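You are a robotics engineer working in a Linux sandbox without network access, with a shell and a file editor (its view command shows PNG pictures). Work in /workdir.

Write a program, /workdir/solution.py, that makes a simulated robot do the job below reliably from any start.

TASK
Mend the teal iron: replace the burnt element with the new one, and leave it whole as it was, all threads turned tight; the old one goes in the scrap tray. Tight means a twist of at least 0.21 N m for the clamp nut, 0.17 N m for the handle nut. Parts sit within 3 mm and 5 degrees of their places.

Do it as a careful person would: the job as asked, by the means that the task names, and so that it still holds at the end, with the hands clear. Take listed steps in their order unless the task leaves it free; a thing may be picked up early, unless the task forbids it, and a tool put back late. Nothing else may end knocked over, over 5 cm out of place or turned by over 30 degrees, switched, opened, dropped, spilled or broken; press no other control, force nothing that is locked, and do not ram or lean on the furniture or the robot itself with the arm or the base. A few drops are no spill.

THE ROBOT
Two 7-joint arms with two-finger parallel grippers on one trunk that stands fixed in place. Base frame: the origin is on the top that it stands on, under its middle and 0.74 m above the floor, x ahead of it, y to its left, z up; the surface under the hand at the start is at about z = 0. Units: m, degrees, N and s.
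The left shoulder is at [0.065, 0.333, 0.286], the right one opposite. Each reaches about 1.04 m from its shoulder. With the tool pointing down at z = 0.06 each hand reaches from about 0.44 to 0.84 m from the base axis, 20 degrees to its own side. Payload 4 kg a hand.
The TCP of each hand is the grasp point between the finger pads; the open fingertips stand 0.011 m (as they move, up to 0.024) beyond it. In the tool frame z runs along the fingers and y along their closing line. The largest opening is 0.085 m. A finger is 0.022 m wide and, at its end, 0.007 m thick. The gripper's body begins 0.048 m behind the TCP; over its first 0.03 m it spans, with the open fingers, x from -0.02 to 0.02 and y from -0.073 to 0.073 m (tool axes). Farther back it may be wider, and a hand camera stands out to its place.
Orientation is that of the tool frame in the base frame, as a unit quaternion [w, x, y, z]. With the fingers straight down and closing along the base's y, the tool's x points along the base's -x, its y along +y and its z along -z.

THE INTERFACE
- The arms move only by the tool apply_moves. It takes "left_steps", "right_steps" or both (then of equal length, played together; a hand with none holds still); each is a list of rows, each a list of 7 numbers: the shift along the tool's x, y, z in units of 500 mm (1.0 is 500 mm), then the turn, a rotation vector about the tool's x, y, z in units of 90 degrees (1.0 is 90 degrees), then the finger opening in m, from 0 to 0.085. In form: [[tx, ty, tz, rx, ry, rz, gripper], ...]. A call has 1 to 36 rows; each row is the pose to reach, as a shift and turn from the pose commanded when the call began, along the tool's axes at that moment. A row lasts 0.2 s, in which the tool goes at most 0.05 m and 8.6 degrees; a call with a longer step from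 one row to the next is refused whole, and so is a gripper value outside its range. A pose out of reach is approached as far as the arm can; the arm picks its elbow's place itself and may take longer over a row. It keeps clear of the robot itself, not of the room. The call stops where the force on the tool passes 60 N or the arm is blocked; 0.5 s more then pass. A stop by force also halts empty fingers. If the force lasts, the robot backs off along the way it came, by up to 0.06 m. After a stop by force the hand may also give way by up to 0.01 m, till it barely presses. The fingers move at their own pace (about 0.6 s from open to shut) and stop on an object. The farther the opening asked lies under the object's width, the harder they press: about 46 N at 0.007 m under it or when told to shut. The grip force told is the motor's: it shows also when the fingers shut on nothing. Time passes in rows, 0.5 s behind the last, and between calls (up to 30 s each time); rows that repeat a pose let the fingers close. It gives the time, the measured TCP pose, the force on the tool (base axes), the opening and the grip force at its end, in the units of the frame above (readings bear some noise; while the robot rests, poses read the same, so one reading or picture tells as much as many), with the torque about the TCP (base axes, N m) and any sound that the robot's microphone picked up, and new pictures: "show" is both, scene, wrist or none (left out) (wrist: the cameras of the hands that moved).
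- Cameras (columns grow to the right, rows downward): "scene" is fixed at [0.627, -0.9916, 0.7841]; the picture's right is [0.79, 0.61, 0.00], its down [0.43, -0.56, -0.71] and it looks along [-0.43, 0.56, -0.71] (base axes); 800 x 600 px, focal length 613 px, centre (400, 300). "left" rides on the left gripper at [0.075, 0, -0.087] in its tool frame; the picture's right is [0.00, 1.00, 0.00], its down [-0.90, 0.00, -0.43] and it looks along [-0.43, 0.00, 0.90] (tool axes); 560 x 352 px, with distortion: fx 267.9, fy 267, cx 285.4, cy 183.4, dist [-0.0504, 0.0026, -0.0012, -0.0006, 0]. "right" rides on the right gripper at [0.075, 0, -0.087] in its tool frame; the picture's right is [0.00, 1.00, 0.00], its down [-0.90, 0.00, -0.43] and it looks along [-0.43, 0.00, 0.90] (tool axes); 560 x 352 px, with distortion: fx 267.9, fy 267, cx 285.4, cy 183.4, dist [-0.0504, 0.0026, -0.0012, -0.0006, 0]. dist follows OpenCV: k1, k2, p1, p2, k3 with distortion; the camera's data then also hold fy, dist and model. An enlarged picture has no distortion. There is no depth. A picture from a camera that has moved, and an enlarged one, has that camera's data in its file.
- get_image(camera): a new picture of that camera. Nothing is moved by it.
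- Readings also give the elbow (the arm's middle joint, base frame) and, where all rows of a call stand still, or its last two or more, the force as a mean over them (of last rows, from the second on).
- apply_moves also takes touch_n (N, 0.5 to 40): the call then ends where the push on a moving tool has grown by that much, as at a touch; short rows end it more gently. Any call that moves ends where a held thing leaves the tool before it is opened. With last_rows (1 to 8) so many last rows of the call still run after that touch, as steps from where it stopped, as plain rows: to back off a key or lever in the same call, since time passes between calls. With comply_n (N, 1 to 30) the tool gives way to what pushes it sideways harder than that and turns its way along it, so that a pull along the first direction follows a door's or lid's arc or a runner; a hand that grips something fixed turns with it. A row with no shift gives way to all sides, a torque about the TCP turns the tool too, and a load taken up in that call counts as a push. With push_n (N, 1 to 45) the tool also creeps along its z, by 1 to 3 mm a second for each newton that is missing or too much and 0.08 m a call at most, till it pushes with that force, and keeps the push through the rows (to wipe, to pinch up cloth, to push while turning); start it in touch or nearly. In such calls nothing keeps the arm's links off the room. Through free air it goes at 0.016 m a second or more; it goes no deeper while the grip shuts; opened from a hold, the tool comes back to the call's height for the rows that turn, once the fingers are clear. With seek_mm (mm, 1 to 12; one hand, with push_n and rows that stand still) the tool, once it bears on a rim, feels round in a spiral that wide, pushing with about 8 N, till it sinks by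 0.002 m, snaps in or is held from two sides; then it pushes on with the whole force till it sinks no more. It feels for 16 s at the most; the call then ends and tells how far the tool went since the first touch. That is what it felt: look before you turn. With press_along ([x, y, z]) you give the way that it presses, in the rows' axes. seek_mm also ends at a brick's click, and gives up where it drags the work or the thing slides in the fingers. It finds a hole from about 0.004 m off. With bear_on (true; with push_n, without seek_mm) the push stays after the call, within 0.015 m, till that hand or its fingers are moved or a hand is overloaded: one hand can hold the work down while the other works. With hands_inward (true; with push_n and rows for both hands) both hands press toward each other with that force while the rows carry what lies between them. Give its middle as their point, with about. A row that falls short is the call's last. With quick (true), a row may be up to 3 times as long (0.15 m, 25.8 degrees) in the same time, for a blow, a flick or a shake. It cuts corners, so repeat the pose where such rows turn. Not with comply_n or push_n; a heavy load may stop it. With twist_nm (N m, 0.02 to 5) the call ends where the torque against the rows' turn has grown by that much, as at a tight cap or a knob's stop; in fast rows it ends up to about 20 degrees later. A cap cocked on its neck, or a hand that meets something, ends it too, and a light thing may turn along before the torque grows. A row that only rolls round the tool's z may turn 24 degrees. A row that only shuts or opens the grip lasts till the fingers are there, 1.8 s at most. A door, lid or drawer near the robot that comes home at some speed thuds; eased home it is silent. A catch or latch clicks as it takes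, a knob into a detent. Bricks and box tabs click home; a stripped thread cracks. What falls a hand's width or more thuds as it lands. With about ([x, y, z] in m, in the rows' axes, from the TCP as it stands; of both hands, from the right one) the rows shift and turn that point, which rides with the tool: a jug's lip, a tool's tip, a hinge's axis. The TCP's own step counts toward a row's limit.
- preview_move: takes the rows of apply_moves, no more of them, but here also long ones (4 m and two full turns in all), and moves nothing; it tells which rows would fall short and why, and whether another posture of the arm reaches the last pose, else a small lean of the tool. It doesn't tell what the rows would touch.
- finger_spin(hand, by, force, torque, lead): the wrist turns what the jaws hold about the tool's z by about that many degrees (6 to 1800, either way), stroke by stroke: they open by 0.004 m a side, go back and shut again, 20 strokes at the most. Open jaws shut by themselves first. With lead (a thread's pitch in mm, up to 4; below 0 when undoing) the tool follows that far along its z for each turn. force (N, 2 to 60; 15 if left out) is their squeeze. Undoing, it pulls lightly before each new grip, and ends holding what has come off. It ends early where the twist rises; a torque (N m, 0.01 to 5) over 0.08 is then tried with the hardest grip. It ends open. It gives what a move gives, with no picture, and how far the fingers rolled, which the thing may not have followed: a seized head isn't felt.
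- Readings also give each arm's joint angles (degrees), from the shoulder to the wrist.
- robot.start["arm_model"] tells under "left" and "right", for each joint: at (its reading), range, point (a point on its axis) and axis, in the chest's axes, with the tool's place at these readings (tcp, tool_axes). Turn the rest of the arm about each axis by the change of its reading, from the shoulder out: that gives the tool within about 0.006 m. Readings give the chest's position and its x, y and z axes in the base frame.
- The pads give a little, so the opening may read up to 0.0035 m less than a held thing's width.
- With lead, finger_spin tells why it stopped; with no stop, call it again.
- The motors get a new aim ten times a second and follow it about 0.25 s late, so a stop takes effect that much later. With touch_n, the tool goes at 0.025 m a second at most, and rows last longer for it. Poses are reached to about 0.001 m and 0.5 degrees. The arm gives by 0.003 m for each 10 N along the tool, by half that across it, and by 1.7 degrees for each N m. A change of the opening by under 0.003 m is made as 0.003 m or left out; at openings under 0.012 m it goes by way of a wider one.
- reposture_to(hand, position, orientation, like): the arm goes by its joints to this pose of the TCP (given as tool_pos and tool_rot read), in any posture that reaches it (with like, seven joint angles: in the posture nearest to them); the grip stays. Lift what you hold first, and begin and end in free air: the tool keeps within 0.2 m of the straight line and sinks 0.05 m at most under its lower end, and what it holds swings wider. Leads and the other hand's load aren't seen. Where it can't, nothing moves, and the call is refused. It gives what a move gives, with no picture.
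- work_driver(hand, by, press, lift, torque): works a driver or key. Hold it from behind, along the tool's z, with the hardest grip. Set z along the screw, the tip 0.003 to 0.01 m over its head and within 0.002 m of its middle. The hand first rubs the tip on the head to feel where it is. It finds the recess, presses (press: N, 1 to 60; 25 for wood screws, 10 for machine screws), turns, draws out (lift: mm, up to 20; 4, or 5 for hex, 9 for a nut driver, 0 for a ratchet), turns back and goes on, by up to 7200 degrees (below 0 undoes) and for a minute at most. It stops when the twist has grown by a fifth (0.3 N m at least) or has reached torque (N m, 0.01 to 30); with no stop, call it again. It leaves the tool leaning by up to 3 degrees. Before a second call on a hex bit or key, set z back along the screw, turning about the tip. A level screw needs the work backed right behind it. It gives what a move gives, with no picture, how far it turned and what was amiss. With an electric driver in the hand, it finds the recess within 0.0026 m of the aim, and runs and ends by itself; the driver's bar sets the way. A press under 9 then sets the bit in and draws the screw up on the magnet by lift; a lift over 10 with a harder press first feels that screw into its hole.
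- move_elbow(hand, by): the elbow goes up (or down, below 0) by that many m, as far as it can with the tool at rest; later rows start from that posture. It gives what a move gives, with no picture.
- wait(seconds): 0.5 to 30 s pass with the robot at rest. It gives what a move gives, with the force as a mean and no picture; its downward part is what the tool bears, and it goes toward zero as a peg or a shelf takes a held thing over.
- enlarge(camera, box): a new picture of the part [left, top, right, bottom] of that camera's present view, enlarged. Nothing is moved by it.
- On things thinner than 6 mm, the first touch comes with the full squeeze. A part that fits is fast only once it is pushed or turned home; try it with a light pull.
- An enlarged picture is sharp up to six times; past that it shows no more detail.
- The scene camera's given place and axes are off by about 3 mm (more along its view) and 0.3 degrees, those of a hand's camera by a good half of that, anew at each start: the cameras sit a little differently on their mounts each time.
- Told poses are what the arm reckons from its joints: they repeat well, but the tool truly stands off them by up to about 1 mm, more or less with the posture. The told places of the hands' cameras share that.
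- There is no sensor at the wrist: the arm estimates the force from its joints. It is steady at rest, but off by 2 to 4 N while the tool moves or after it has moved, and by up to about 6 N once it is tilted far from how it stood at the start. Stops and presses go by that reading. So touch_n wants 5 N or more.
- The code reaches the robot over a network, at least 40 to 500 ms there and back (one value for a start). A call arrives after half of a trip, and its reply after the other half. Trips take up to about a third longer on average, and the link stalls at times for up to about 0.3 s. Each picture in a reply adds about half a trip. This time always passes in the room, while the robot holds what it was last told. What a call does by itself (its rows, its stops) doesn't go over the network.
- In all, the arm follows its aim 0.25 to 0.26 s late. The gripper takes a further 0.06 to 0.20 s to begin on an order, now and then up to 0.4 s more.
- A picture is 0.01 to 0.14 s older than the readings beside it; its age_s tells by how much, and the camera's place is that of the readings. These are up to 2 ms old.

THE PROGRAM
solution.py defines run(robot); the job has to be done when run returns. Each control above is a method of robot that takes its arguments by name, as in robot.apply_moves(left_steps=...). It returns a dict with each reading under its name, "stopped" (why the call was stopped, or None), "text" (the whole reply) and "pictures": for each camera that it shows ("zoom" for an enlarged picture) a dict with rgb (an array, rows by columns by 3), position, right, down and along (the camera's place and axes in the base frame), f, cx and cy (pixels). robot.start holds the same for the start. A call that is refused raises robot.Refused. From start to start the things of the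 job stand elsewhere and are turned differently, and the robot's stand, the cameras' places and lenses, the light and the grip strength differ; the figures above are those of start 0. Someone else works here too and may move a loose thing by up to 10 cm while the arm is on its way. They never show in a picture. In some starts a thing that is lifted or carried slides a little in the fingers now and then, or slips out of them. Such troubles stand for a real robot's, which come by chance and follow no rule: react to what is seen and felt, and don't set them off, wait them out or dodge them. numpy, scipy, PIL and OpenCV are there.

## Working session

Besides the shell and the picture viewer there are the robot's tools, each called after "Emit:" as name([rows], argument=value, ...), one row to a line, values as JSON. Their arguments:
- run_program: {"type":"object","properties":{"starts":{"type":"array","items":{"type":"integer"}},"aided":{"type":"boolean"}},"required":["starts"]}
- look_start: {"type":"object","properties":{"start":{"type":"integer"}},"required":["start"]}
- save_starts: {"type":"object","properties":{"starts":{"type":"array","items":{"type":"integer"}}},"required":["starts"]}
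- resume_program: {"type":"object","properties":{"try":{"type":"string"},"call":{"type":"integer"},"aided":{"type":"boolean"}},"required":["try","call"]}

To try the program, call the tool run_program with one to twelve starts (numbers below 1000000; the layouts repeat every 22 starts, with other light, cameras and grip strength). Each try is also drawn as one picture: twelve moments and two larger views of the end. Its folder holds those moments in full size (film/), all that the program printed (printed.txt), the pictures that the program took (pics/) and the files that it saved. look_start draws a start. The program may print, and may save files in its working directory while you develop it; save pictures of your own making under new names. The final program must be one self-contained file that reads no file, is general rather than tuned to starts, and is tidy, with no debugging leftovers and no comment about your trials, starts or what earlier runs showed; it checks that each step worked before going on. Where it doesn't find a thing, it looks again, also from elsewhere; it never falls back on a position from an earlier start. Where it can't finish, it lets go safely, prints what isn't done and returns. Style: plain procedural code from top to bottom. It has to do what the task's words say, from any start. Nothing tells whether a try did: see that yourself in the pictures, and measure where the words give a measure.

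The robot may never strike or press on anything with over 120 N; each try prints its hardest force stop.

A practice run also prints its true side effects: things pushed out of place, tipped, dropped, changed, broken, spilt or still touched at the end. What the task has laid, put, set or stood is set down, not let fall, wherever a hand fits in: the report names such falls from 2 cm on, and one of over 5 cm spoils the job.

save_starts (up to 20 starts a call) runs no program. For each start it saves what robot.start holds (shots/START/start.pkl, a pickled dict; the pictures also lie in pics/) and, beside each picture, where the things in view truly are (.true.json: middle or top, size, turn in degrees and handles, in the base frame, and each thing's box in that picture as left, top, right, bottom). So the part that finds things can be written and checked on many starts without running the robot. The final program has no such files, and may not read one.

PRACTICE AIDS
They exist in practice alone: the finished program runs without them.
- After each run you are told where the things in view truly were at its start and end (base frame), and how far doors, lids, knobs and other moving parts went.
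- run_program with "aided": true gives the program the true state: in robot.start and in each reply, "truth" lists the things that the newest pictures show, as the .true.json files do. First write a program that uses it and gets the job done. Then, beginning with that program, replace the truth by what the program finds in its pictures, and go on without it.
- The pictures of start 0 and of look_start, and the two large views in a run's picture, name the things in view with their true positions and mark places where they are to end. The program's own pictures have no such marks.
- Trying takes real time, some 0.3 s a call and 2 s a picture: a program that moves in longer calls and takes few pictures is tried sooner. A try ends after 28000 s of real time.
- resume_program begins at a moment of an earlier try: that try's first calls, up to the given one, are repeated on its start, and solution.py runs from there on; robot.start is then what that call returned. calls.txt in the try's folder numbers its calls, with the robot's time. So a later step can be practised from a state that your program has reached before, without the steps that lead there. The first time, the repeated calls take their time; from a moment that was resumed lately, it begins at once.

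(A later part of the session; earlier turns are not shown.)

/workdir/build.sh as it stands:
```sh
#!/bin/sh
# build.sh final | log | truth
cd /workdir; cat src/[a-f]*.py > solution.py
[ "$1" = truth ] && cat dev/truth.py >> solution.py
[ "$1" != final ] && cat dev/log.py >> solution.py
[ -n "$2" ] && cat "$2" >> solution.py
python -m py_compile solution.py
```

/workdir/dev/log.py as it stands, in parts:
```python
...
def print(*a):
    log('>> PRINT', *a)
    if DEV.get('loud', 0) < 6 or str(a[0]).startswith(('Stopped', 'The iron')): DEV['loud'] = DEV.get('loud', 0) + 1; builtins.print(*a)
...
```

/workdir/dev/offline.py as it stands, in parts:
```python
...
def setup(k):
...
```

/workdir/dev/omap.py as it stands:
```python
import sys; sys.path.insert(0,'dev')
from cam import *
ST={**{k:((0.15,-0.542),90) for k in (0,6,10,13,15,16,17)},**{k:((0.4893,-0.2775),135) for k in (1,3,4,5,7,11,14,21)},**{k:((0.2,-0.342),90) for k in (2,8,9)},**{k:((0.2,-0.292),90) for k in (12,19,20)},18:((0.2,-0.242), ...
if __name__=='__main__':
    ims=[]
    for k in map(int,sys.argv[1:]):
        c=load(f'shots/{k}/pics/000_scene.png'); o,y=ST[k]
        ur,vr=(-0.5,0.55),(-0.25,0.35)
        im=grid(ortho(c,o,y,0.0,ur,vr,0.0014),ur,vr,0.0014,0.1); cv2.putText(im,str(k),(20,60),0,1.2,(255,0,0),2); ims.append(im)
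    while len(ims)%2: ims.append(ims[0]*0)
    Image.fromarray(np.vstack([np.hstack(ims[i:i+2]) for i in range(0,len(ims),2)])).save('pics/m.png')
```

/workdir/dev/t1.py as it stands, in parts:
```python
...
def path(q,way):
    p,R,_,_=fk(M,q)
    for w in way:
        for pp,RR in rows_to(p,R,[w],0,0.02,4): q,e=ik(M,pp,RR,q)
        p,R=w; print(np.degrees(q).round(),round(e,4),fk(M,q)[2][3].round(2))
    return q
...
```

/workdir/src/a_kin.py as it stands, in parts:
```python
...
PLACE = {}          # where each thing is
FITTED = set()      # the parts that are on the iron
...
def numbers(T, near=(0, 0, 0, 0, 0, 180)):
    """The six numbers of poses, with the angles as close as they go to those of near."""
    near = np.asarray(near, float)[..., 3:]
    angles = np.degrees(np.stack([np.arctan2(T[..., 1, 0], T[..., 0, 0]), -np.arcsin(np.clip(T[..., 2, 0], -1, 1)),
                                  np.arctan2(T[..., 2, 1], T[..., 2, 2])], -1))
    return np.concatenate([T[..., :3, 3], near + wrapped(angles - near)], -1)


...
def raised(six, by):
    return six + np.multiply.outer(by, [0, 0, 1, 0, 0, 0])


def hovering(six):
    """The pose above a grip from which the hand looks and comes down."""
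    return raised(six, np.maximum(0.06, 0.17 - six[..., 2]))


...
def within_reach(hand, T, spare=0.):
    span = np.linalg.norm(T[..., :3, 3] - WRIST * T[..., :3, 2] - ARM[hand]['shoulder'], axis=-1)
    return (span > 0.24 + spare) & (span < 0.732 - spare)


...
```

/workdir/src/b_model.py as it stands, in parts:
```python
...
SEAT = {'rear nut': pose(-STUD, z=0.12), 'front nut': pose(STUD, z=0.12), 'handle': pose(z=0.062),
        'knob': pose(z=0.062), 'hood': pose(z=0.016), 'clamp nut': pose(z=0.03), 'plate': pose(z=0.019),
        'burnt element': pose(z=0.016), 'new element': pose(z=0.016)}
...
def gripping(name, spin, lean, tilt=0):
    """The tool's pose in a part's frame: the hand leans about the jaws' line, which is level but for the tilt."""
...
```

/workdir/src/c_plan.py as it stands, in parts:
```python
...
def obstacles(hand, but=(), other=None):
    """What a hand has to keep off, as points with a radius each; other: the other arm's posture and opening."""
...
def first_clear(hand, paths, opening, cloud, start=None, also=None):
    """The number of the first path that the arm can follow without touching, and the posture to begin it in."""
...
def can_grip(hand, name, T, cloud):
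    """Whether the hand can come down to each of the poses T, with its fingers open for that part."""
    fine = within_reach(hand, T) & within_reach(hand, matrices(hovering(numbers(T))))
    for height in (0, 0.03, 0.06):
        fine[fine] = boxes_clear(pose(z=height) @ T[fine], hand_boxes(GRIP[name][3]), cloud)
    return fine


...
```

```bash
cd /workdir && cat src/d_move.py src/e_see.py dev/truth.py dev/log.py dev/offline.py dev/recs.py
```

```text
# ---------------------------------------------------------------- moving

def command(control, **arguments):
    """Call one of the robot's controls and keep its readings."""
    reply = getattr(NOW['robot'], control)(**arguments)
    NOW.update(reply)
    return reply


def tool(hand):
    T = np.eye(4)
    T[:3, :3], T[:3, 3] = Rotation.from_quat(np.roll(NOW[hand + '_tool_rot'], -1)).as_matrix(), NOW[hand + '_tool_pos']
    return T


def follow_hand(hand):
    PLACE[ARM[hand]['part']] = tool(hand) @ np.linalg.inv(ARM[hand]['hold'])


def play(hand, keys, opening=None, **options):
    """Send the poses as rows; tell whether the touch, twist or push that the options ask for ended them."""
    arm = ARM[hand]
    openings = np.broadcast_to(arm['opening'] if opening is None else opening, len(keys))
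    for first in range(0, len(keys), 36):
        batch, before = np.array(keys[first:first + 36]), arm['told']
        T = np.linalg.inv(matrices(before)) @ matrices(batch)
        rows = np.c_[T[:, :3, 3] / 0.5, Rotation.from_matrix(T[:, :3, :3]).as_rotvec(degrees=True) / 90,
                     openings[first:first + 36]]
        reply = command('apply_moves', **{hand + '_steps': rows.tolist()}, **options)
        short = 'out of reach' in reply['text']
        arm.update(told=batch[-1], opening=rows[-1, 6])
        if "row's line" in reply['text']:
            way = batch[-1] - before
            arm['told'] = before + way * ((NOW[hand + '_tool_pos'] - before[:3]) @ way[:3]) / (way[:3] @ way[:3] + 1e-12)
        elif reply['stopped'] or short or 'push_n' in options:
            arm['told'] = numbers(tool(hand), batch[len(batch) // 2])
        empty = NOW[hand + '_gripper_width'] < 0.008 or NOW[hand + '_grasp_force'] < 12
        if arm['hold'] is not None and (empty or 'left the tool' in reply['text']):
            follow_hand(hand)
            arm['hold'] = None
            raise Dropped('the %s has slipped out of the fingers' % arm['part'])
        if 'left the tool' in reply['text'] and not options:
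            return glide(hand, keys[-1:], opening=openings[-1])
        if short or reply['stopped'] and not options:
            raise Trouble('the %s hand was stopped: %s' % (hand, reply['stopped'] or 'out of reach'))
        if reply['stopped']:
            return True
    return False


def glide(hand, keys, step=0.025, turn=7, opening=None, **options):
    return play(hand, divided(np.array([[ARM[hand]['told'], *keys]]), step, turn)[0, 1:], opening, **options)


def set_fingers(hand, opening):
    play(hand, [ARM[hand]['told']], opening)


def feel(hand, goal, step=0.02, force=6, near=0.):
    """Go toward a pose till the hand meets something, and give the way that is left.

    Farther off than near, a touch counts only if it is felt twice at the same place."""
    left = np.inf
    while glide(hand, [goal], step, touch_n=force):
        before, left = left, np.linalg.norm((goal - ARM[hand]['told'])[:3])
        if left < near or before - left < 0.0015:
            return left
    return 0.


def push(hand, force, **options):
    """Press straight down with that force."""
    down = matrices(ARM[hand]['told'])[2, :3] * -1
    play(hand, [ARM[hand]['told']] * 5, push_n=force, press_along=down.tolist(), **options)


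def swing(hand, goal, halvings=2):
    """Go straight in the joints to a posture; a long way goes in halves."""
    start, T = joints(hand), forward(hand, goal[None])[0][0]
    try:
        reply = command('reposture_to', hand=hand, position=T[:3, 3].tolist(), like=np.degrees(goal).tolist(),
                        orientation=np.roll(Rotation.from_matrix(T[:3, :3]).as_quat(), 1).tolist())
    except NOW['robot'].Refused as refusal:
        if not halvings:
            raise Trouble('the %s arm finds no way: %s' % (hand, refusal))
        swing(hand, (start + goal) / 2, halvings - 1)
        return swing(hand, goal, halvings - 1)
    ARM[hand]['told'] = numbers(tool(hand) if reply['stopped'] else T)
    if reply['stopped']:
        raise Trouble('the %s arm was stopped: %s' % (hand, reply['stopped']))


def travel(hand, posture):
    far = OTHER[hand]
    if np.abs(joints(hand) - posture).max() > 0.03:
        for goal in plan_travel(hand, posture, obstacles(hand, other=(joints(far), ARM[far]['opening']))):
            swing(hand, goal)


def rest(hand):
    if np.abs(joints(hand) - ARM[hand]['rest']).max() > 0.2:
        travel(hand, ARM[hand]['rest'])


def begin(route, opening, alone=True):
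    """Bring a hand to the first pose of its route, with the other one out of the way."""
    hand = route['hand']
    if alone:
        rest(OTHER[hand])
    travel(hand, route['posture'])
    ARM[hand]['told'] = numbers(matrices(ARM[hand]['told']), route['keys'][0])
    glide(hand, route['keys'][:1], opening=opening)

# ---------------------------------------------------------------- seeing

def camera_pose(picture):
    T = np.eye(4)
    T[:3] = np.array([picture[key] for key in ('right', 'down', 'along', 'position')]).T
    return T


def pixels(view, points):
    local = moved(np.linalg.inv(view['pose']), points)
    return local[..., :2] / np.maximum(local[..., 2:], 0.01) * view['f'] + view['centre']


def present_view(camera):
    """Where a camera is now, and its lens."""
    start = NOW['robot'].start
    picture = start['pictures'][camera]
    T = camera_pose(picture)
    if camera in HANDS:
        T = tool(camera) @ ARM[camera]['mount']
    return dict(pose=T, f=picture['f'], centre=np.array([picture['cx'], picture['cy']]), size=np.array(picture['rgb'].shape[1::-1]))


def snapshot(camera, points=None, margin=0.02):
    """An enlarged, and so undistorted, picture of the points, or of all that the camera sees."""
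    view = present_view(camera)
    size = view['size']
    low, high = np.zeros(2), size
    if points is not None:
        seen = pixels(view, (points[:, None] + margin * np.r_[np.eye(3), -np.eye(3)]).reshape(-1, 3))
        low, high = np.clip(seen.min(0), 0, size), np.clip(seen.max(0), 0, size)
    half = size / 2 * max(((high - low) / size).max(), 1 / 6)
    middle = np.clip((low + high) / 2, half, size - half)
    picture = command('enlarge', camera=camera, box=np.r_[middle - half, middle + half].round().astype(int).tolist())['pictures']['zoom']
    return dict(camera=camera, pose=camera_pose(picture), f=picture['f'], centre=np.array([picture['cx'], picture['cy']]),
                size=np.array(picture['rgb'].shape[1::-1]), rgb=picture['rgb'])

# ---- truth in place of perception
TN = {'rear nut': ('handle nut', 0, .007), 'front nut': ('handle nut', 0, .007), 'handle': ('iron handle', 0, .029), 'knob': ('heat knob', 0, .007), 'hood': ('iron hood', .004, .023),
      'clamp nut': ('clamp nut', 0, .0065), 'plate': ('pressure plate', .01, .0055), 'burnt element': ('burnt element', .002, .0115), 'new element': ('new element', .002, .0115),
      'sole': ('soleplate', .011, .07), 'tray': ('scrap tray', 0, .004), 'leaflet': ('leaflet', 0, .133)}
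def true_pose(name, near=None):
    n, du, dz = TN[name]
    c = [t for t in NOW.get('truth') or [] if t['name'] == n]
    if near is None and name in PLACE: near = PLACE[name][:3, 3]
    if n == 'handle nut':
        o = PLACE['front nut' if name == 'rear nut' else 'rear nut'][:3, 3] + [0, 0, .007]
        c = [t for t in c if np.linalg.norm(t['centre'] - o) > 0.012]
    if not c: return None, None
    t = min(c, key=lambda t: np.linalg.norm(np.array(t.get('centre', t.get('top'))) - near) if near is not None else 0)
    T = pose(*t.get('centre', t.get('top')), t['yaw'] + 90 * (name == 'tray')) @ pose(-du, 0, -dz)
    if name in PITCH and name in PLACE: T[:3, :3] = pose(yaw=numbers(PLACE[name])[3])[:3, :3]
    if name == 'tray' and name in PLACE and T[:3, 0] @ PLACE[name][:3, 0] < 0: T = T @ pose(yaw=180)
    if name in ('sole', 'tray', 'leaflet') or T[2, 3] < 0.002: T[2, 3] = 0
    return T, t
def ask_truth(name, cams):
    T, t = true_pose(name)
    for c in cams:
        if T is None: command('get_image', camera=c); T, t = true_pose(name)
    return T, t
def accept(name, T, t):
    log('   truth', name, t.get('centre', t.get('top')), t['yaw'], t.get('tilt'), 'off', (T - PLACE[name])[:3, 3] * 1000 if name in PLACE else '')
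    if t.get('tilt', 0) > 12: log('>> TUMBLED', name, t); raise SystemError('tumbled ' + name + str(t))
    PLACE[name] = T
    if name in SEAT: (FITTED.add if over_iron(name, T) else FITTED.discard)(name)
def sighted(name, hand):
    view = snapshot(hand, moved(PLACE[name], SKIN[name])); record('sight', name, view)
    T, t = ask_truth(name, (hand, 'scene'))
    if name == 'sole': NOW['sole seen by'] = hand
    if T is None: log('   no truth for', name); return name in ('sole', 'tray')
    if apart(T, PLACE[name]) > 0.015: log('>> MOVED', name, numbers(T), numbers(PLACE[name])); return False
    accept(name, T, t); return True
def locate(name, hands=None):
    route = plan_view(PLACE[name][:3, 3] * [1, 1, 0] + [0, 0, 0.04], 0.33, hands)
    if not route: log('>> NO VIEW', name); hand = hands[0] if hands else 'right'
    else: begin(route, ARM[route['hand']]['opening']); hand = route['hand']
    view = snapshot(hand); record('wide', name, view)
    T, t = ask_truth(name, (hand, 'scene', OTHER[hand]))
    if T is None:
        if name in ('leaflet', 'sole'): return
        raise Trouble('the %s is lost' % name)
    accept(name, T, t)
    if name != 'leaflet': sighted(name, hand)
def held_as(name, hand):
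    follow_hand(hand)
    view = snapshot(hand, moved(PLACE[name], SKIN[name]), 0.01); record('held', name, view)
    T, t = ask_truth(name, (hand, 'scene')); hold = ARM[hand]['hold']
    if T is None: log('   no truth for held', name); return hold
    d = (np.linalg.inv(tool(hand))[:3, :3] @ (T - PLACE[name])[:3, 3])
    log('>> held', name, 'slide', (d * 1000).round(1), 'tilt', t['tilt'], 'yaw', round(wrapped(t['yaw'] - numbers(PLACE[name])[3])), 'w', NOW[hand + '_gripper_width'])
    return hold if np.linalg.norm(d) < 0.0015 else hold @ pose(*-d)
def element_sticks(hand):
    view = snapshot(hand, moved(PLACE['burnt element'], SKIN['burnt element'])); record('stick', 'burnt element', view)
    T, t = ask_truth('burnt element', (hand, 'scene')); log('>> stick', t); return T is not None and T[2, 3] > 0.024
def survey():
    start = NOW['robot'].start
    for h in HANDS: ARM[h]['mount'] = np.linalg.inv(tool(h)) @ camera_pose(start['pictures'][h])
    S = true_pose('sole')[0]
    if S is None: S = true_pose('hood')[0]; S[2, 3] = 0
    PLACE['sole'] = PLACE['jig'] = PLACE['kits'] = PLACE['backdrop'] = S
    for n in list(SEAT)[:8]: PLACE[n] = S @ SEAT[n]; FITTED.add(n)
    for n, d in (('tray', pose(-0.22, 0, 0, 90)), ('new element', pose(0.22)), ('leaflet', pose(-0.03, 0.33))):
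        T = true_pose(n, (S @ d)[:3, 3])[0]; PLACE[n] = S @ d if T is None or np.linalg.norm((T - S @ d)[:3, 3]) > 0.25 else T
    for h in HANDS: ARM[h]['rest'] = rest_posture(h)
    for h in HANDS:
        for g in (0.02, 0.06, WIDE): set_fingers(h, g); record('fingers', h, snapshot(h, moved(tool(h), np.array([[0, -g / 2, 0.02], [0, g / 2, 0.02]])), 0.015))
    for h in HANDS: rest(h)
    record('scene', 'all', snapshot('scene')); record('scene', 'iron', snapshot('scene', moved(S, SKIN['jig']), 0.1))
    for n in ('leaflet', 'tray', 'new element', 'sole'):
        keep = PLACE[n]; locate(n)
        if n == 'leaflet' and np.linalg.norm((PLACE[n] - keep)[:3, 3]) > 0.2: PLACE[n] = keep

# ---- development logging
import pickle, time, traceback, builtins
np.set_printoptions(precision=4, suppress=True, linewidth=220)
DEV = dict(n=0, pic=0, truth={})
def log(*a):
    with open('log.txt', 'a') as f: builtins.print(*a, file=f)
def print(*a):
    log('>> PRINT', *a)
    if DEV.get('loud', 0) < 6 or str(a[0]).startswith(('Stopped', 'The iron')): DEV['loud'] = DEV.get('loud', 0) + 1; builtins.print(*a)
_command = command
def command(control, **k):
    try: r = _command(control, **k)
    except NOW['robot'].Refused as e: log('REFUSED', control, e); raise
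    DEV['n'] += 1
    if control not in ('enlarge', 'get_image'):
        h = k.get('hand') or ('left' if 'left_steps' in k else 'right')
        ks = {a: (np.round(b).tolist() if a == 'like' else b) for a, b in k.items() if 'steps' not in a and a not in ('hand', 'position', 'orientation', 'press_along')}
        extra = [l for l in r['text'].split('\n') if not l.startswith(('left_', 'right_', 'time', 'chest', 'stop', 'truth', 'left joints', 'right joints'))]
        s = numbers(tool(h))
        log(f"{DEV['n']} [{NOW['time']:.0f}] {h[0]} {control[:5]}{len(k.get(h + '_steps', []))} {ks or ''} p{NOW[h + '_tool_pos']} a{s[3:].round().tolist()} F{NOW[h + '_wrist_force']} T{NOW[h + '_ft_torque'][2]} w{NOW[h + '_gripper_width']} q{[round(x) for x in NOW[h + '_joint angles']]} {(r['stopped'] or '').replace('the force on the tool changed by as much as was asked', 'TOUCH').split('; the commanded')[0][11:130]} {str(extra or '')[:300]}")
    return r
def record(kind, name, view, **more):
    DEV['pic'] += 1
    rec = dict(kind=kind, name=name, view={k: v for k, v in view.items() if k in ('camera', 'pose', 'f', 'centre', 'size')}, png=cv2.imencode('.png', view['rgb'][..., ::-1])[1].tobytes(), n=DEV['n'], time=NOW['time'],
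               place=dict(PLACE), fitted=set(FITTED), truth=NOW.get('truth'), tools={h: tool(h) for h in HANDS}, widths={h: NOW[h + '_gripper_width'] for h in HANDS},
               joints={h: joints(h) for h in HANDS}, holds={h: (ARM[h]['part'], ARM[h]['hold']) for h in HANDS}, **more)
    with open('records.pkl', 'ab') as f: pickle.dump(rec, f)
def traced(name):
    f = globals()[name]
    def g(*a, **k):
        t = time.process_time(); log(f"## [{NOW['time']:.0f}] {name}", *[x for x in a if isinstance(x, (str, int, float))])
        r = f(*a, **k)
        if name.startswith(('plan', 'twist', 'keep', 'element', 'persist')): log('   ->', f'{time.process_time() - t:.1f}s', {a: (np.round(b, 3).tolist() if a != 'keys' else np.round(np.array(b)[[1, 5] if len(b) > 6 else [0]], 3).tolist()) for a, b in r.items() if a in ('keys', 'lean', 'cost')} if isinstance(r, dict) else r)
        return r
    globals()[name] = g
for _n in ('bring', 'plan_route', 'undo', 'tighten', 'press_knob', 'come_to_nut', 'part_plate', 'pull_knob', 'slide_on', 'lay_down', 'free_hands', 'keep_spots', 'lift', 'approach'): traced(_n)
_run = run
def run(robot):
    pickle.dump(robot.start, open('start.pkl', 'wb'))
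    try: _run(robot)
    except Exception: log(traceback.format_exc()); builtins.print(traceback.format_exc()[-600:])
import re,sys,time,json,pickle
sys.path.insert(0,'/workdir/dev')
from omap import ST
for f in ('a_kin','b_model','c_plan'): exec(compile(open(f'/workdir/src/{f}.py').read(),f,'exec'))
np.set_printoptions(precision=3,suppress=True,linewidth=200)
def setup(k):
    s=pickle.load(open(f'/workdir/shots/{k}/start.pkl','rb')); NOW.clear(); NOW.update(s); NOW['jitter']=0; NOW['backward']=False; PLACE.clear(); SPOT.clear(); WANTED.clear(); FITTED.clear()
    T={}
    for c in ('scene','left','right'):
        for t in json.load(open(f'/workdir/shots/{k}/pics/000_{c}.true.json'))['things']:
            if t['name']=='leaflet' and t['name'] in T and np.linalg.norm(np.array(t['centre'][:2])-ST[k][0])>np.linalg.norm(np.array(T['leaflet']['centre'][:2])-ST[k][0]): continue
            T[t['name']]=t
    PLACE['jig']=PLACE['sole']=PLACE['kits']=PLACE['backdrop']=pose(*ST[k][0],0,ST[k][1])
    for n in list(SEAT)[:-1]: PLACE[n]=PLACE['sole']@SEAT[n]; FITTED.add(n)
    t=T['new element']; PLACE['new element']=pose(*t['centre'][:2],0,t['yaw'])@pose(-0.002)
    t=T.get('scrap tray',dict(top=(PLACE['jig']@pose(-0.22,0.0))[:3,3],yaw=ST[k][1])); PLACE['tray']=pose(*t.get('top',t.get('centre'))[:2],0,t['yaw']+90)
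    t=T.get('leaflet'); 
    if t is None or np.linalg.norm(np.array(t['centre'][:2])-ST[k][0])>0.45: PLACE['leaflet']=PLACE['jig']@pose(-0.03,0.33)
    else: PLACE['leaflet']=pose(*t['centre'][:2],0,t['yaw'])
    for h in HANDS:
        ARM[h]=read_arm(s,h); ARM[h]['opening']=WIDE; ARM[h]['told']=numbers(forward(h,joints(h)[None])[0][0])
    for h in HANDS: ARM[h]['rest']=rest_posture(h)
DBG={}
def loc(T): 
    n=numbers(np.linalg.inv(PLACE['jig'])@T); return f'({n[0]:.2f},{n[1]:.2f},{n[3]:.0f})'
def goto(h,q,other=None):
    if other is None:
        o=OTHER[h]
        if np.abs(joints(o)-ARM[o]['rest']).max()>0.01:
            w=plan_travel(o,ARM[o]['rest'],obstacles(o,(),(joints(h),ARM[h]['opening']))); NOW[o+'_joint angles']=np.degrees(ARM[o]['rest']); ARM[o]['told']=numbers(forward(o,joints(o)[None])[0][0])
    DBG.update(h=h,q=q); w=plan_travel(h,q,obstacles(h,(),(joints(OTHER[h]),ARM[OTHER[h]]['opening']))); NOW[h+'_joint angles']=np.degrees(q); return len(w)
def follow(h,keys):
    q=joints(h)[None]
    for T in matrices(divided(np.array([keys]))[0]): q=inverse(h,T[None],q,3)[0]
    NOW[h+'_joint angles']=np.degrees(q[0]); ARM[h]['told']=np.array(keys[-1])
def do(name,r,other=None):
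    if not r: raise Trouble('no route '+name)
    n=goto(r['hand'],r['posture'],other); follow(r['hand'],r['keys']); PLACE[name]=r['goal']; ARM[r['hand']]['opening']=GRIP[name][3]
    (FITTED.add if over_iron(name,r['goal']) else FITTED.discard)(name)
    k=np.array(r['keys']); out.append(f"{name[:7]}:{r['hand'][0]}{'*'*(n-1)} l{-k[1,4]:.0f} t{k[5,3]-k[1,3]:.0f} z{(matrices(k[2])@np.linalg.inv(r['hold']))[2,3]:.2f}{'b' if np.abs(k[3]-(k[2]+k[4])/2).max()>0.01 else ''}"+('' if name in FITTED else loc(r['goal'])))
def strokes(name,way):
    r=persistently(plan_strokes,name,way); h,q=r['hand'],r['posture']; keys=np.r_[r['keys'],round_nut(name,r['spins'],r['lean'])]; n=goto(h,q); follow(h,np.r_[keys,keys[::-1]]); out.append(f"[{name[:5]} {h[0]}{'*'*(n-1)} l{-keys[1,4]:.0f} s{abs(keys[-1,3]-keys[1,3]):.0f}]")
anyhand=lambda *a:persistently(plan_move,*a)
def draw(k):
    im=np.full((380,560,3),255,np.uint8); J=np.linalg.inv(PLACE['jig'])
    def dots(P,c):
        for u,v,z in moved(J,P):
            if z<0.3: cv2.circle(im,(int(280+u*620),int(250-v*620)),1,c,-1)
    for n,T in PLACE.items(): dots(moved(T,SKIN[n]),(0,0,0) if n in('kits','backdrop','leaflet') else (0,0,255) if n=='tray' else (0,160,0) if 'element' in n else (150,150,150))
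    for n,T in SPOT.items(): dots(moved(T,SKIN[n]),(255,0,0))
    dots(TRUNK,(200,0,200))
    for h in HANDS: dots(at_height(disc(0.046,*column(h)[0,:2]),0),(200,0,200))
    cv2.line(im,(0,int(250+0.18*620)),(560,int(250+0.18*620)),(0,0,0)); cv2.putText(im,str(k),(10,30),0,1,(0,0,255),2); cv2.imwrite(f'/tmp/plan{k:02d}.png',im)
if __name__=='__main__':
  for k in map(int,sys.argv[1:]):
    setup(k); out=[]; t0=time.time()
    try:
        g=[PLACE['sole']@SEAT['new element']]; r=without(list(SEAT)[:8],plan_move,'new element',g); r2=None if r else plan_staging('new element',g)
        if r2: out.append('STAGE'); do('new element',r2)
        elif not r: out.append('NO STAGING')
        keep_spots(); out.append(f'spots {time.time()-t0:.0f}s')
        for name in list(SEAT)[:7]:
            if name in PITCH: strokes(name,1); PLACE[name]=PLACE[name]@pose(z=0.007)
            if name=='plate': r=persistently(plan_shear); out.append('<shear '+(r['hand'][0]+str(numbers(np.linalg.inv(PLACE['sole'])@matrices(r['keys'][1])).round(3)) if r else 'NONE')+'>')
            if name=='knob':
                r=persistently(plan_knob); p=r['helper']; h=p['hand']; keys=p['keys']; ARM[h]['opening']=p['opening']
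                goto(h,p['posture']); follow(h,keys); out.append(f'<hold {h[0]} {loc(matrices(keys[1]))} l{-keys[1][4]:.0f} o{p["opening"]}>')
                goto(r['hand'],r['posture'],1); follow(r['hand'],r['keys'][:3]); follow(h,keys[::-1]); goto(h,ARM[h]['rest'],1); NOW[r['hand']+'_joint angles']=np.degrees(r['posture']); do(name,r)
            else: do(name,persistently(plan_parking,name))
        draw(k)
        for name,goals in (('burnt element',[PLACE['tray']@pose(z=TRAY_FLOOR,yaw=y)@pose(-0.002) for y in (0,180)]),('new element',[PLACE['sole']@SEAT['new element']])):
            r=anyhand(name,goals)
            if not r:
                r=plan_staging(name,goals)
                if r: out.append('LATE STAGE'); do(name,r); r=anyhand(name,goals)
            if not r: out.append(f'NO DIRECT {name} {loc(PLACE[name])}'); PLACE[name]=goals[0]; FITTED.discard(name) if 'burnt' in name else FITTED.add(name)
            else: do(name,r)
        for name in list(SEAT)[6::-1]:
            r=anyhand(name,[PLACE['sole']@SEAT[name]@pose(z=0.007*(name in PITCH))])
            if not r:
                g=[PLACE['sole']@SEAT[name]@pose(z=0.007*(name in PITCH))]; r=plan_staging(name,g)
                if r: out.append('LATE STAGE'); do(name,r); r=anyhand(name,g)
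            if not r: raise Trouble('no way back '+name)
            do(name,r)
            if name in PITCH: strokes(name,-1); PLACE[name]=PLACE['sole']@SEAT[name]
    except Trouble as e: draw(k); pickle.dump((dict(PLACE),set(FITTED),dict(SPOT),dict(NOW),{h:dict(ARM[h]) for h in HANDS},list(WANTED)),open(f'/tmp/st{k}.pkl','wb')); out.append('FAILED '+str(e)+(f" {np.degrees(joints(DBG['h'])).round()} {np.degrees(DBG['q']).round()}" if 'free way' in str(e) else ''))
    open(f'/tmp/off{k}.txt','w').write(' '.join(out)); print(k,f'{time.time()-t0:.0f}s',' '.join(o for o in out if o.startswith(('STAGE','NO','LATE','FAIL','<','new','spots','burnt')) or re.search(r'l-?[23]\d|s[68]0',o)),flush=True)
import pickle, numpy as np, cv2
def load(run):
    out=[]
    with open(f'/workdir/runs/{run}/records.pkl','rb') as f:
        while True:
            try: out.append(pickle.load(f))
            except EOFError: break
    return out
def img(r): return cv2.imdecode(np.frombuffer(r['png'],np.uint8),1)
def sheet(ims, cols, out='/workdir/pics/m.png', w=None):
    h,ww=ims[0].shape[:2]
    if w: h,ww=int(h*w/ww),w
    ims=[cv2.resize(i,(ww,h),interpolation=cv2.INTER_AREA) for i in ims]
    while len(ims)%cols: ims.append(ims[0]*0)
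    cv2.imwrite(out,np.vstack([np.hstack(ims[k:k+cols]) for k in range(0,len(ims),cols)]))
```

```bash
cd /workdir && cat src/f_job.py
```

```text
# ---------------------------------------------------------------- handling the parts

def seat(name):
    """Where a part comes to rest on the iron: a nut does so on top of its thread."""
    return PLACE['sole'] @ SEAT[name] @ pose(z=TURNS * PITCH.get(name, 0))


def apart(A, B):
    """How far the ends of a part at A are from those of one at B."""
    ends = np.array([[0.06, 0, 0], [-0.06, 0, 0], [0, 0, 0.03]])
    return np.linalg.norm(moved(A, ends) - moved(B, ends), axis=1).max()


def come_clear(hand):
    """Take the empty hand straight up."""
    told = ARM[hand]['told']
    if told[2] < 0.165:
        glide(hand, [hovering(told)], 0.02)


def come_down(hand, goal):
    glide(hand, [raised(goal, ARM[hand]['told'][2] - goal[2])])
    if feel(hand, goal) > 0.001:
        raise Trouble('the %s hand met something on its way down' % hand)


def check_grip(name, hand):
    widths = (GRIP[name][2], 0.016) if 'element' in name else (GRIP[name][2],)
    if min(abs(NOW[hand + '_gripper_width'] - width) for width in widths) > 0.004:
        raise Trouble('the fingers did not close on the %s' % name)


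def grasp(name, hand):
    set_fingers(hand, 0)
    check_grip(name, hand)


def release(name, hand):
    follow_hand(hand)
    ARM[hand]['hold'] = None
    set_fingers(hand, GRIP[name][3])


def approach(name, route, alone=True):
    """Look at a part from above and come down round it; tell whether it still lay where the route begins."""
    hand, keys, before = route['hand'], route['keys'], PLACE[name]
    begin(route, GRIP[name][3], alone)
    if not sighted(name, hand):
        locate(name)
    if apart(before, PLACE[name]) > 0.005:
        return False
    grip = numbers(PLACE[name] @ route['hold'], keys[1])
    keys[:3] += grip - keys[1]
    come_down(hand, grip)
    return True


def take(name, route):
    grasp(name, route['hand'])
    ARM[route['hand']].update(hold=route['hold'], part=name)


def lift(name, route):
    if feel(route['hand'], route['keys'][2], force=10) > 0.002:
        raise Stuck('the %s does not come up' % name)
    FITTED.discard(name)


def part_plate(route):
    """Take the plate off the burnt element, which clings to it unless the fingertips bear on it."""
    hand, keys = route['hand'], route['keys']
    feel(hand, raised(keys[1], -0.009), 0.002, 5, near=0.009)
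    take('plate', route)
    lower = tool(hand)[2, 3] - keys[1][2]
    keys[:] = raised(keys, lower)
    ARM[hand]['hold'] = route['hold'] = pose(z=lower) @ route['hold']
    glide(hand, [raised(keys[1], 0.022)])
    if element_sticks(hand):
        lay_down('plate', hand, keys[1])
        raise Trouble('the burnt element clings to the plate')
    lift('plate', route)


def lay_down(name, hand, goal):
    """Lower a part till it touches, and let go of it there."""
    left = feel(hand, raised(goal, 0.008)) or feel(hand, raised(goal, -0.008), 0.002, near=0.012)
    if not 0 < left < 0.014:
        raise Trouble('the %s found no rest where it should' % name)
    release(name, hand)


def slide_on(name, hand, goal):
    """Lower a part along the studs or the spindle till it is home, and let go of it there."""
    for seek in (2, 4, 0):
        feel(hand, raised(goal, -0.005), 0.003, near=0.008)
        if ARM[hand]['told'][2] - goal[2] < (0.0055 if name == 'knob' else 0.003):
            release(name, hand)
            FITTED.add(name)
            return
        if seek:
            push(hand, 8, seek_mm=seek)
            goal = np.r_[ARM[hand]['told'][:2], goal[2:]]
    raise Trouble('the %s does not go home' % name)


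def press_knob(hand):
    """Press the knob home with the shut fingers."""
    told = ARM[hand]['told']
    top = pose(*PLACE['knob'][:2, 3], SEAT['knob'][2, 3] + SOLIDS['knob'][0][2], *told[3:])
    goal = numbers(top @ pose(0.011 * np.clip(-told[4] / 5, -1, 1), z=-finger_end(0)), told)
    glide(hand, [raised(told, 0.028), raised(goal, 0.012)])
    set_fingers(hand, 0)
    for _ in range(3):
        feel(hand, raised(goal, -0.004), 0.002, near=0.01)
        before = tool(hand)[2, 3]
        push(hand, 45)
        home = 'snap' in NOW['text'] or 0.0012 < before - tool(hand)[2, 3] < 0.005 or before < goal[2] + 0.0005
        glide(hand, [raised(goal, 0.012)])
        if home:
            return set_fingers(hand, GRIP['knob'][3])
    raise Trouble('the knob does not snap home')


def deliver(name, route, target):
    """Carry a lifted part to the end of its route and leave it there."""
    hand, keys = route['hand'], route['keys']
    glide(hand, keys[3:5])
    ARM[hand]['hold'] = hold = held_as(name, hand)
    follow_hand(hand)
    fitting = over_iron(name, route['goal'])
    if fitting and apart(np.linalg.inv(hold), np.linalg.inv(route['hold'])) > 0.004:
        raise Trouble('the %s has slid in the fingers' % name)
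    if target == 'tray':
        before = PLACE['tray']
        if not sighted('tray', hand) or apart(before, PLACE['tray']) > 0.005:
            raise Trouble('the tray is not where it was')
    if fitting:
        home = seat(name)
        home[:3, :3] = route['goal'][:3, :3] if name in PITCH else home[:3, :3]
        goal = numbers(home @ hold, keys[5])
        glide(hand, [raised(goal, keys[4][2] - keys[5][2])] * 3)
        slide_on(name, hand, goal)
        if name == 'knob':
            press_knob(hand)
    else:
        lay_down(name, hand, keys[5])
    glide(hand, [raised(ARM[hand]['told'], keys[6][2] - ARM[hand]['told'][2])], 0.02)
    if not sighted(name, hand):
        locate(name)
    if fitting or over_iron(name, matrices(keys[1]) @ np.linalg.inv(hold)):
        sighted('sole', hand)


def free_hands():
    """After trouble: lay down what is still held, and take both hands up."""
    for hand in HANDS:
        hold, name = ARM[hand]['hold'], ARM[hand]['part']
        if hold is not None:
            follow_hand(hand)
            if name in FITTED:
                feel(hand, raised(ARM[hand]['told'], -0.14), 0.003)
            else:
                spots, cost = free_spots(name, (0,) if name in ROUND else range(0, 360, 30))
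                routes = (plan_carry(hand, name, [spots[k]], hold=hold) for k in np.argsort(cost)[:400:8])
                route = next(filter(None, routes), None)
                if route:
                    feel(hand, route['keys'][2], force=10)
                    glide(hand, route['keys'][3:5])
                feel(hand, raised(ARM[hand]['told'], -0.3), 0.004)
            release(name, hand)
        elif ARM[hand]['opening'] == 0:
            set_fingers(hand, min(WIDE, NOW[hand + '_gripper_width'] + 0.012))
        come_clear(hand)


def plan_route(name, target):
    if target == 'bench':
        return persistently(plan_knob) if name == 'knob' and name in FITTED else persistently(plan_parking, name)
    goals = tray_goals() if target == 'tray' else [seat(name)]
    return persistently(plan_move, name, goals) or plan_staging(name, goals)


def arrived(name, target):
    if target == 'tray':
        local = moved(np.linalg.inv(PLACE['tray']) @ PLACE[name], SKIN[name])
        return (np.abs(local).max(0) < [0.104, 0.054, 0.03]).all()
    return (name in FITTED) == (target == 'iron')


def bring(name, target):
    """Bring a part to the bench, the tray or the iron, however many goes that takes."""
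    for _ in range(12):
        if arrived(name, target):
            return
        route = plan_route(name, target)
        if not route:
            raise Trouble('no way to bring the %s to the %s' % (name, target))
        hand = route['hand']
        try:
            if target == 'iron' and NOW['sole seen by'] != hand:
                locate('sole', [hand])
            if target == 'tray':
                before = PLACE['tray']
                locate('tray')
                if apart(before, PLACE['tray']) > 0.004:
                    continue
            if 'helper' in route:
                pull_knob(route)
            elif not approach(name, route):
                continue
            elif name == 'plate' and 'burnt element' in FITTED and name in FITTED:
                part_plate(route)
            else:
                take(name, route)
                lift(name, route)
            deliver(name, route, target)
        except Trouble as trouble:
            print(trouble)
            free_hands()
            locate(name)
            if isinstance(trouble, Stuck) and name in PITCH:
                undo(name, 2)
    raise Trouble('the %s is not on the %s' % (name, target))


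def pull_knob(route):
    """Pull the knob off its spindle while the other hand holds the iron down by its hood."""
    hand, helper = route['hand'], route['helper']
    far = helper['hand']
    begin(helper, helper['opening'])
    glide(far, helper['keys'][1:], 0.015)
    try:
        if not feel(far, raised(helper['keys'][1], -0.012), 0.002, near=0.012):
            raise Trouble('the %s hand did not find the hood' % far)
        push(far, 45, bear_on=True)
        if not approach('knob', route, alone=False):
            raise Trouble('the knob is not where it was')
        take('knob', route)
        for force in (36, 8):
            if not glide(hand, [raised(route['keys'][1], 0.035)], 0.002, touch_n=force):
                break
        lift('knob', route)
    finally:
        glide(far, helper['keys'][::-1], 0.015)
    rest(far)


# ---------------------------------------------------------------- threads

def come_to_nut(name, way):
    """Plan the strokes for a nut, and grip it ready for the first."""
    strokes = persistently(plan_strokes, name, way)
    if not strokes:
        raise Trouble('no room to turn the %s' % name)
    hand = strokes['hand']
    begin(strokes, GRIP[name][3])
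    if not sighted(name, hand):
        raise Trouble('the %s is not where it was' % name)
    come_down(hand, round_nut(name, strokes['spins'][:1], strokes['lean'])[0])
    grasp(name, hand)
    return strokes


def leave_nut(name, hand):
    set_fingers(hand, GRIP[name][3])
    come_clear(hand)
    sighted('sole', hand)


def regrip(name, strokes):
    """Let go of the nut, roll back to where the strokes begin, and grip it again."""
    hand, lean, first = strokes['hand'], strokes['lean'], strokes['spins'][0]
    told = ARM[hand]['told']
    way_back = np.linspace(told[3], first, int(abs(told[3] - first) / (8 if lean else 23.5)) + 2)
    back = list(round_nut(name, way_back, lean))
    play(hand, [told, *back, back[-1]], [GRIP[name][3]] * (len(back) + 1) + [0])
    check_grip(name, hand)


def stroke(name, strokes, press=0., **options):
    """Turn the gripped nut, following its thread; give the turns made and whether the twist ended them."""
    hand, lean, (first, last) = strokes['hand'], strokes['lean'], strokes['spins'][[0, -1]]
    spins = np.linspace(first, last, int(abs(last - first) / (8 if lean else 15.5 if options else 23.5)) + 2)
    height = PLACE[name][2, 3] - SEAT[name][2, 3]
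    rise = np.clip(height + PITCH[name] * (spins - first) / 360, 0, (TURNS + 0.3) * PITCH[name]) - height
    keys = round_nut(name, spins, lean) + np.outer(rise - press * (spins != first), [0, 0, 1, 0, 0, 0])
    stopped = play(hand, keys[1:], **options)
    at = int(np.argmin(np.abs(spins - ARM[hand]['told'][3])))
    PLACE[name] = pose(z=rise[at]) @ PLACE[name]
    regrip(name, strokes)
    return abs(spins[at] - first) / 360, stopped


def room_for_stroke(name, strokes):
    """Whether the arm, whose elbow wanders from stroke to stroke, can make one more."""
    hand = strokes['hand']
    path = round_nut(name, np.r_[strokes['spins'], strokes['spins'][-2::-1]], strokes['lean'])
    return (abs(joints(hand)[2]) < 1.2
            and first_clear(hand, [path], GRIP[name][3], obstacles(hand, [name]), joints(hand)) is not None)


def undo(name, turns):
    while turns > 0:
        strokes = come_to_nut(name, 1)
        turns -= stroke(name, strokes)[0]
        while turns > 0 and room_for_stroke(name, strokes):
            turns -= stroke(name, strokes)[0]
        leave_nut(name, strokes['hand'])


def tighten(name):
    """Run a nut down till three strokes in a row end at a twist well above the one asked for."""
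    turns, stops = 0, 0
    while stops < 3 and turns < 2 * TURNS:
        strokes, room = come_to_nut(name, -1), True
        while stops < 3 and turns < 2 * TURNS and room:
            made, stopped = stroke(name, strokes, 0.0008 * (turns < 1.2), twist_nm=0.3 if turns < TURNS + 2 else 0.25)
            turns, stops = turns + made, stops + 1 if stopped else 0
            room = room_for_stroke(name, strokes)
        leave_nut(name, strokes['hand'])
    if stops < 3 or turns < TURNS - 1.5:
        raise Trouble('the %s does not %s' % (name, 'get tight' if stops < 3 else 'run down its thread'))
    PLACE[name] = pose(*PLACE[name][:2, 3], SEAT[name][2, 3])


# ---------------------------------------------------------------- the job

def make_room():
    """Lay the new element where a hand can take it to the iron, and keep a spot for each part."""
    goals = [PLACE['sole'] @ SEAT['new element']]
    if not without(SEAT, plan_move, 'new element', goals):
        route = plan_staging('new element', goals)
        if route and approach('new element', route):
            take('new element', route)
            lift('new element', route)
            deliver('new element', route, 'bench')
    keep_spots()


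def run(robot):
    NOW.update(robot.start, robot=robot, jitter=0, backward=False)
    for hand in HANDS:
        ARM[hand] = dict(read_arm(robot.start, hand), told=numbers(tool(hand)), opening=WIDE, hold=None, part=None)
    parts = list(SEAT)[:7]
    left = ['take the %s off' % name for name in parts] + ['scrap the burnt element']
    left += ['fit the %s' % name for name in ['new element'] + parts[::-1]]
    try:
        survey()
        make_room()
        for name in parts:
            if name in PITCH:
                undo(name, TURNS + 1)
            bring(name, 'bench')
            left.pop(0)
        bring('burnt element', 'tray')
        left.pop(0)
        for name in ['new element'] + parts[::-1]:
            bring(name, 'iron')
            if name in PITCH:
                tighten(name)
            left.pop(0)
        for hand in HANDS:
            rest(hand)
        print('The iron is mended.')
    except (Trouble, robot.Refused) as trouble:
        print('Stopped, as %s. Not done: %s.' % (trouble, '; '.join(left)))
        free_hands()
```

```bash
cd /workdir && sed -i '/plan_shear/d' dev/offline.py && ./build.sh truth && (OMP_NUM_THREADS=1 timeout 560 python dev/offline.py 2 8 12 > /tmp/o1.txt 2>&1 & OMP_NUM_THREADS=1 timeout 560 python dev/offline.py 18 19 9 20 > /tmp/o2.txt 2>&1; wait); cat /tmp/o1.txt /tmp/o2.txt
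```

```text
2 71s spots 52s <hold r (-0.05,0.00,-180) l-45 o0.024> burnt e:r l-24 t-61 z0.15(-0.23,-0.02,-61) new ele:r l20 t-70 z0.15
8 89s spots 60s rear nu:l l24 t0 z0.15(-0.10,-0.13,0) <hold r (-0.05,0.00,-180) l-45 o0.024> [clamp l* l-0 s80] burnt e:r l-24 t-90 z0.15(-0.22,0.00,-90) new ele:r l42 t38 z0.15
12 53s spots 32s <hold r (-0.05,-0.00,-180) l-45 o0.024> [clamp l l-0 s80] burnt e:r l-30 t73 z0.15b(-0.21,0.02,73) new ele:r l42 t-120 z0.15 [clamp l l-0 s80]
18 61s spots 42s <hold r (-0.05,0.00,0) l55 o0.024> burnt e:r l44 t104 z0.15b(-0.25,-0.03,104) new ele:r l42 t-93 z0.15
19 54s spots 31s rear nu:l l-24 t45 z0.15(-0.16,-0.02,45) front n:l* l-24 t0 z0.15(-0.17,-0.07,0) <hold r (-0.05,-0.00,-180) l-45 o0.024> [clamp l* l-0 s80] burnt e:r l-30 t85 z0.15b(-0.26,0.04,85) new ele:r l-30 t-90 z0.15 [clamp l l-0 s80]
9 102s spots 83s <hold r (-0.05,0.00,-180) l-45 o0.024> burnt e:r l-24 t85 z0.15b(-0.21,-0.02,85) new ele:r l42 t9 z0.15
20 68s spots 47s <hold r (-0.05,-0.00,-180) l-45 o0.024> [clamp l l-0 s80] burnt e:r l-30 t-74 z0.15(-0.22,-0.02,-74) new ele:r l30 t-76 z0.15 [clamp l l-0 s80]
```

```bash
cd /workdir && cat > /tmp/k.py <<'E'
import sys; sys.path.insert(0,'/workdir/dev')
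import offline as o
from offline import *
for k in map(int,sys.argv[1:]):
    setup(k); 
    for n in list(SEAT)[:3]: PLACE.pop(n); FITTED.discard(n)
    cloud=obstacles('right',['knob'])
    for lean in (14,24,30,36,42):
        T=np.array([PLACE['knob']@gripping('knob',s,l) for l in (lean,-lean) for s in range(0,360,30)])
        f=can_grip('right','knob',T,cloud)
        ok=[]
        for t in T[f]:
            a=numbers(t); r=first_clear('right',[[hovering(a),a,raised(a,0.04)]],0.048,cloud); ok.append(r is not None)
        print(k,lean,within_reach('right',T).sum(),f.sum(),sum(ok))
E
OMP_NUM_THREADS=1 python /tmp/k.py 2 12 18; grep -n "pull_knob" -A22 runs/032_start12/log.txt | cut -c1-260 | head -60
```

```text
2 14 2 0 0
2 24 10 0 0
2 30 10 0 0
2 36 12 2 2
2 42 14 2 2
12 14 4 0 0
12 24 10 2 0
12 30 12 0 0
12 36 12 2 2
12 42 12 2 2
18 14 8 4 2
18 24 10 2 2
18 30 12 0 0
18 36 14 2 2
18 42 14 2 2
196:## [617] pull_knob
197-176 [628] l repos0 {'like': [-10.0, 0.0, 0.0, 55.0, 0.0, 100.0, 0.0]} p[0.4429, 0.3965, 0.6064] a[10.0, -25.0, 180.0] F[-0.3, 0.4, 0.6] T-0.24 w0.042 q[-1, 0, 9, 55, 0, 100, 0]  
198-177 [632] r repos0 {'like': [-65.0, 27.0, -0.0, 128.0, -19.0, 68.0, -11.0]} p[0.1996, -0.403, 0.1541] a[-90.0, 45.0, 180.0] F[0.6, -1.0, 0.0] T0.09 w0.0385 q[-63, 27, 2, 128, -20, 68, -10]  
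199-178 [634] r apply1  p[0.1999, -0.4032, 0.1549] a[-90.0, 45.0, 180.0] F[0.4, -0.8, -0.5] T0.0 w0.0245 q[-63, 27, 2, 128, -20, 68, -10]  
200-179 [636] r apply7  p[0.2002, -0.3391, 0.0909] a[-90.0, 45.0, 180.0] F[-0.8, 0.2, -0.1] T-0.02 w0.0245 q[-61, 37, -3, 140, -29, 47, -4]  
201-180 [638] r apply6 {'touch_n': 6} p[0.2002, -0.3397, 0.0866] a[-90.0, 45.0, 180.0] F[0.4, -0.4, 1.2] T0.09 w0.0245 q[-61, 38, -3, 140, -29, 46, -3] row 4 (right hand): TOUCH 
202-181 [641] r apply5 {'push_n': 45, 'bear_on': True} p[0.1994, -0.3385, 0.0864] a[-90.0, 46.0, 180.0] F[0.6, -6.5, 44.3] T0.15 w0.014 q[-61, 39, -3, 140, -29, 47, -3]  
203-## [641] approach knob
204-182 [651] l repos0 {'like': [77.0, 52.0, 0.0, 51.0, 0.0, 78.0, -167.0]} p[0.1996, -0.2922, 0.1704] a[90.0, 0.0, 180.0] F[0.5, -1.3, 0.8] T-0.02 w0.042 q[78, 52, 1, 51, 0, 78, -167]  
205-183 [652] l apply1  p[0.1998, -0.2921, 0.1703] a[90.0, 0.0, 180.0] F[-0.3, -0.9, 1.1] T-0.05 w0.0479 q[78, 52, 1, 51, 0, 77, -167]  
206-   truth knob [0.201, -0.291, 0.069] 90.0 0 off [1. 1. 0.]
207-185 [654] l apply1  p[0.2013, -0.2909, 0.1703] a[90.0, 0.0, 180.0] F[0.0, -1.4, 0.6] T-0.01 w0.0479 q[77, 51, 1, 51, 0, 77, -167]  
208-186 [658] l apply5 {'touch_n': 6} p[0.2014, -0.2912, 0.0872] a[90.0, 0.0, 180.0] F[-0.9, -1.4, 1.0] T0.05 w0.0479 q[78, 56, 1, 58, -1, 66, -166]  
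209-187 [660] l apply1  p[0.2, -0.291, 0.0878] a[90.0, 0.0, 180.0] F[-2.3, -0.5, 2.8] T-0.02 w0.036 q[78, 56, 1, 58, -1, 66, -166]  
210-188 [664] l apply18 {'touch_n': 36} p[0.1993, -0.2898, 0.0878] a[90.0, -1.0, 180.0] F[0.5, -20.1, -22.0] T0.01 w0.036 q[78, 56, 1, 56, -1, 68, -166]  
211-## [664] lift knob
212-189 [666] l apply3 {'touch_n': 10} p[0.2005, -0.289, 0.0866] a[90.0, -1.0, 180.0] F[-0.4, -1.2, -1.3] T0.06 w0.0357 q[78, 56, 2, 57, -2, 68, -166] row 1 (left hand): TOUCH ['heard: pop']
213-190 [669] l apply3 {'touch_n': 10} p[0.2011, -0.291, 0.1382] a[90.0, 0.0, 180.0] F[0.4, -0.5, -0.2] T-0.15 w0.0357 q[78, 53, 2, 54, -2, 73, -166]  
214-191 [670] r apply8  p[0.2001, -0.3629, 0.0992] a[-90.0, 44.0, 180.0] F[0.4, 1.5, -2.2] T0.0 w0.0224 q[-61, 34, 0, 137, -26, 51, -5] row 4 (right hand): the held thing left the tool 
215->> PRINT the right hand was stopped: stopped in row 4 (right hand): the held thing left the tool; the commanded pose is now the measured one
216-## [670] free_hands
217-192 [672] l apply1 {'touch_n': 10} p[0.2011, -0.2911, 0.138] a[90.0, 0.0, 180.0] F[0.4, -0.5, -0.2] T-0.15 w0.0357 q[78, 53, 2, 54, -2, 73, -166]  
218-193 [675] l apply14  p[0.214, -0.2201, 0.1504] a[29.0, 4.0, 175.0] F[-5.2, 4.1, 4.8] T-0.06 w0.0371 q[65, 40, -14, 80, 7, 55, -108] row 10 (left hand): the held thing left the tool 
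```

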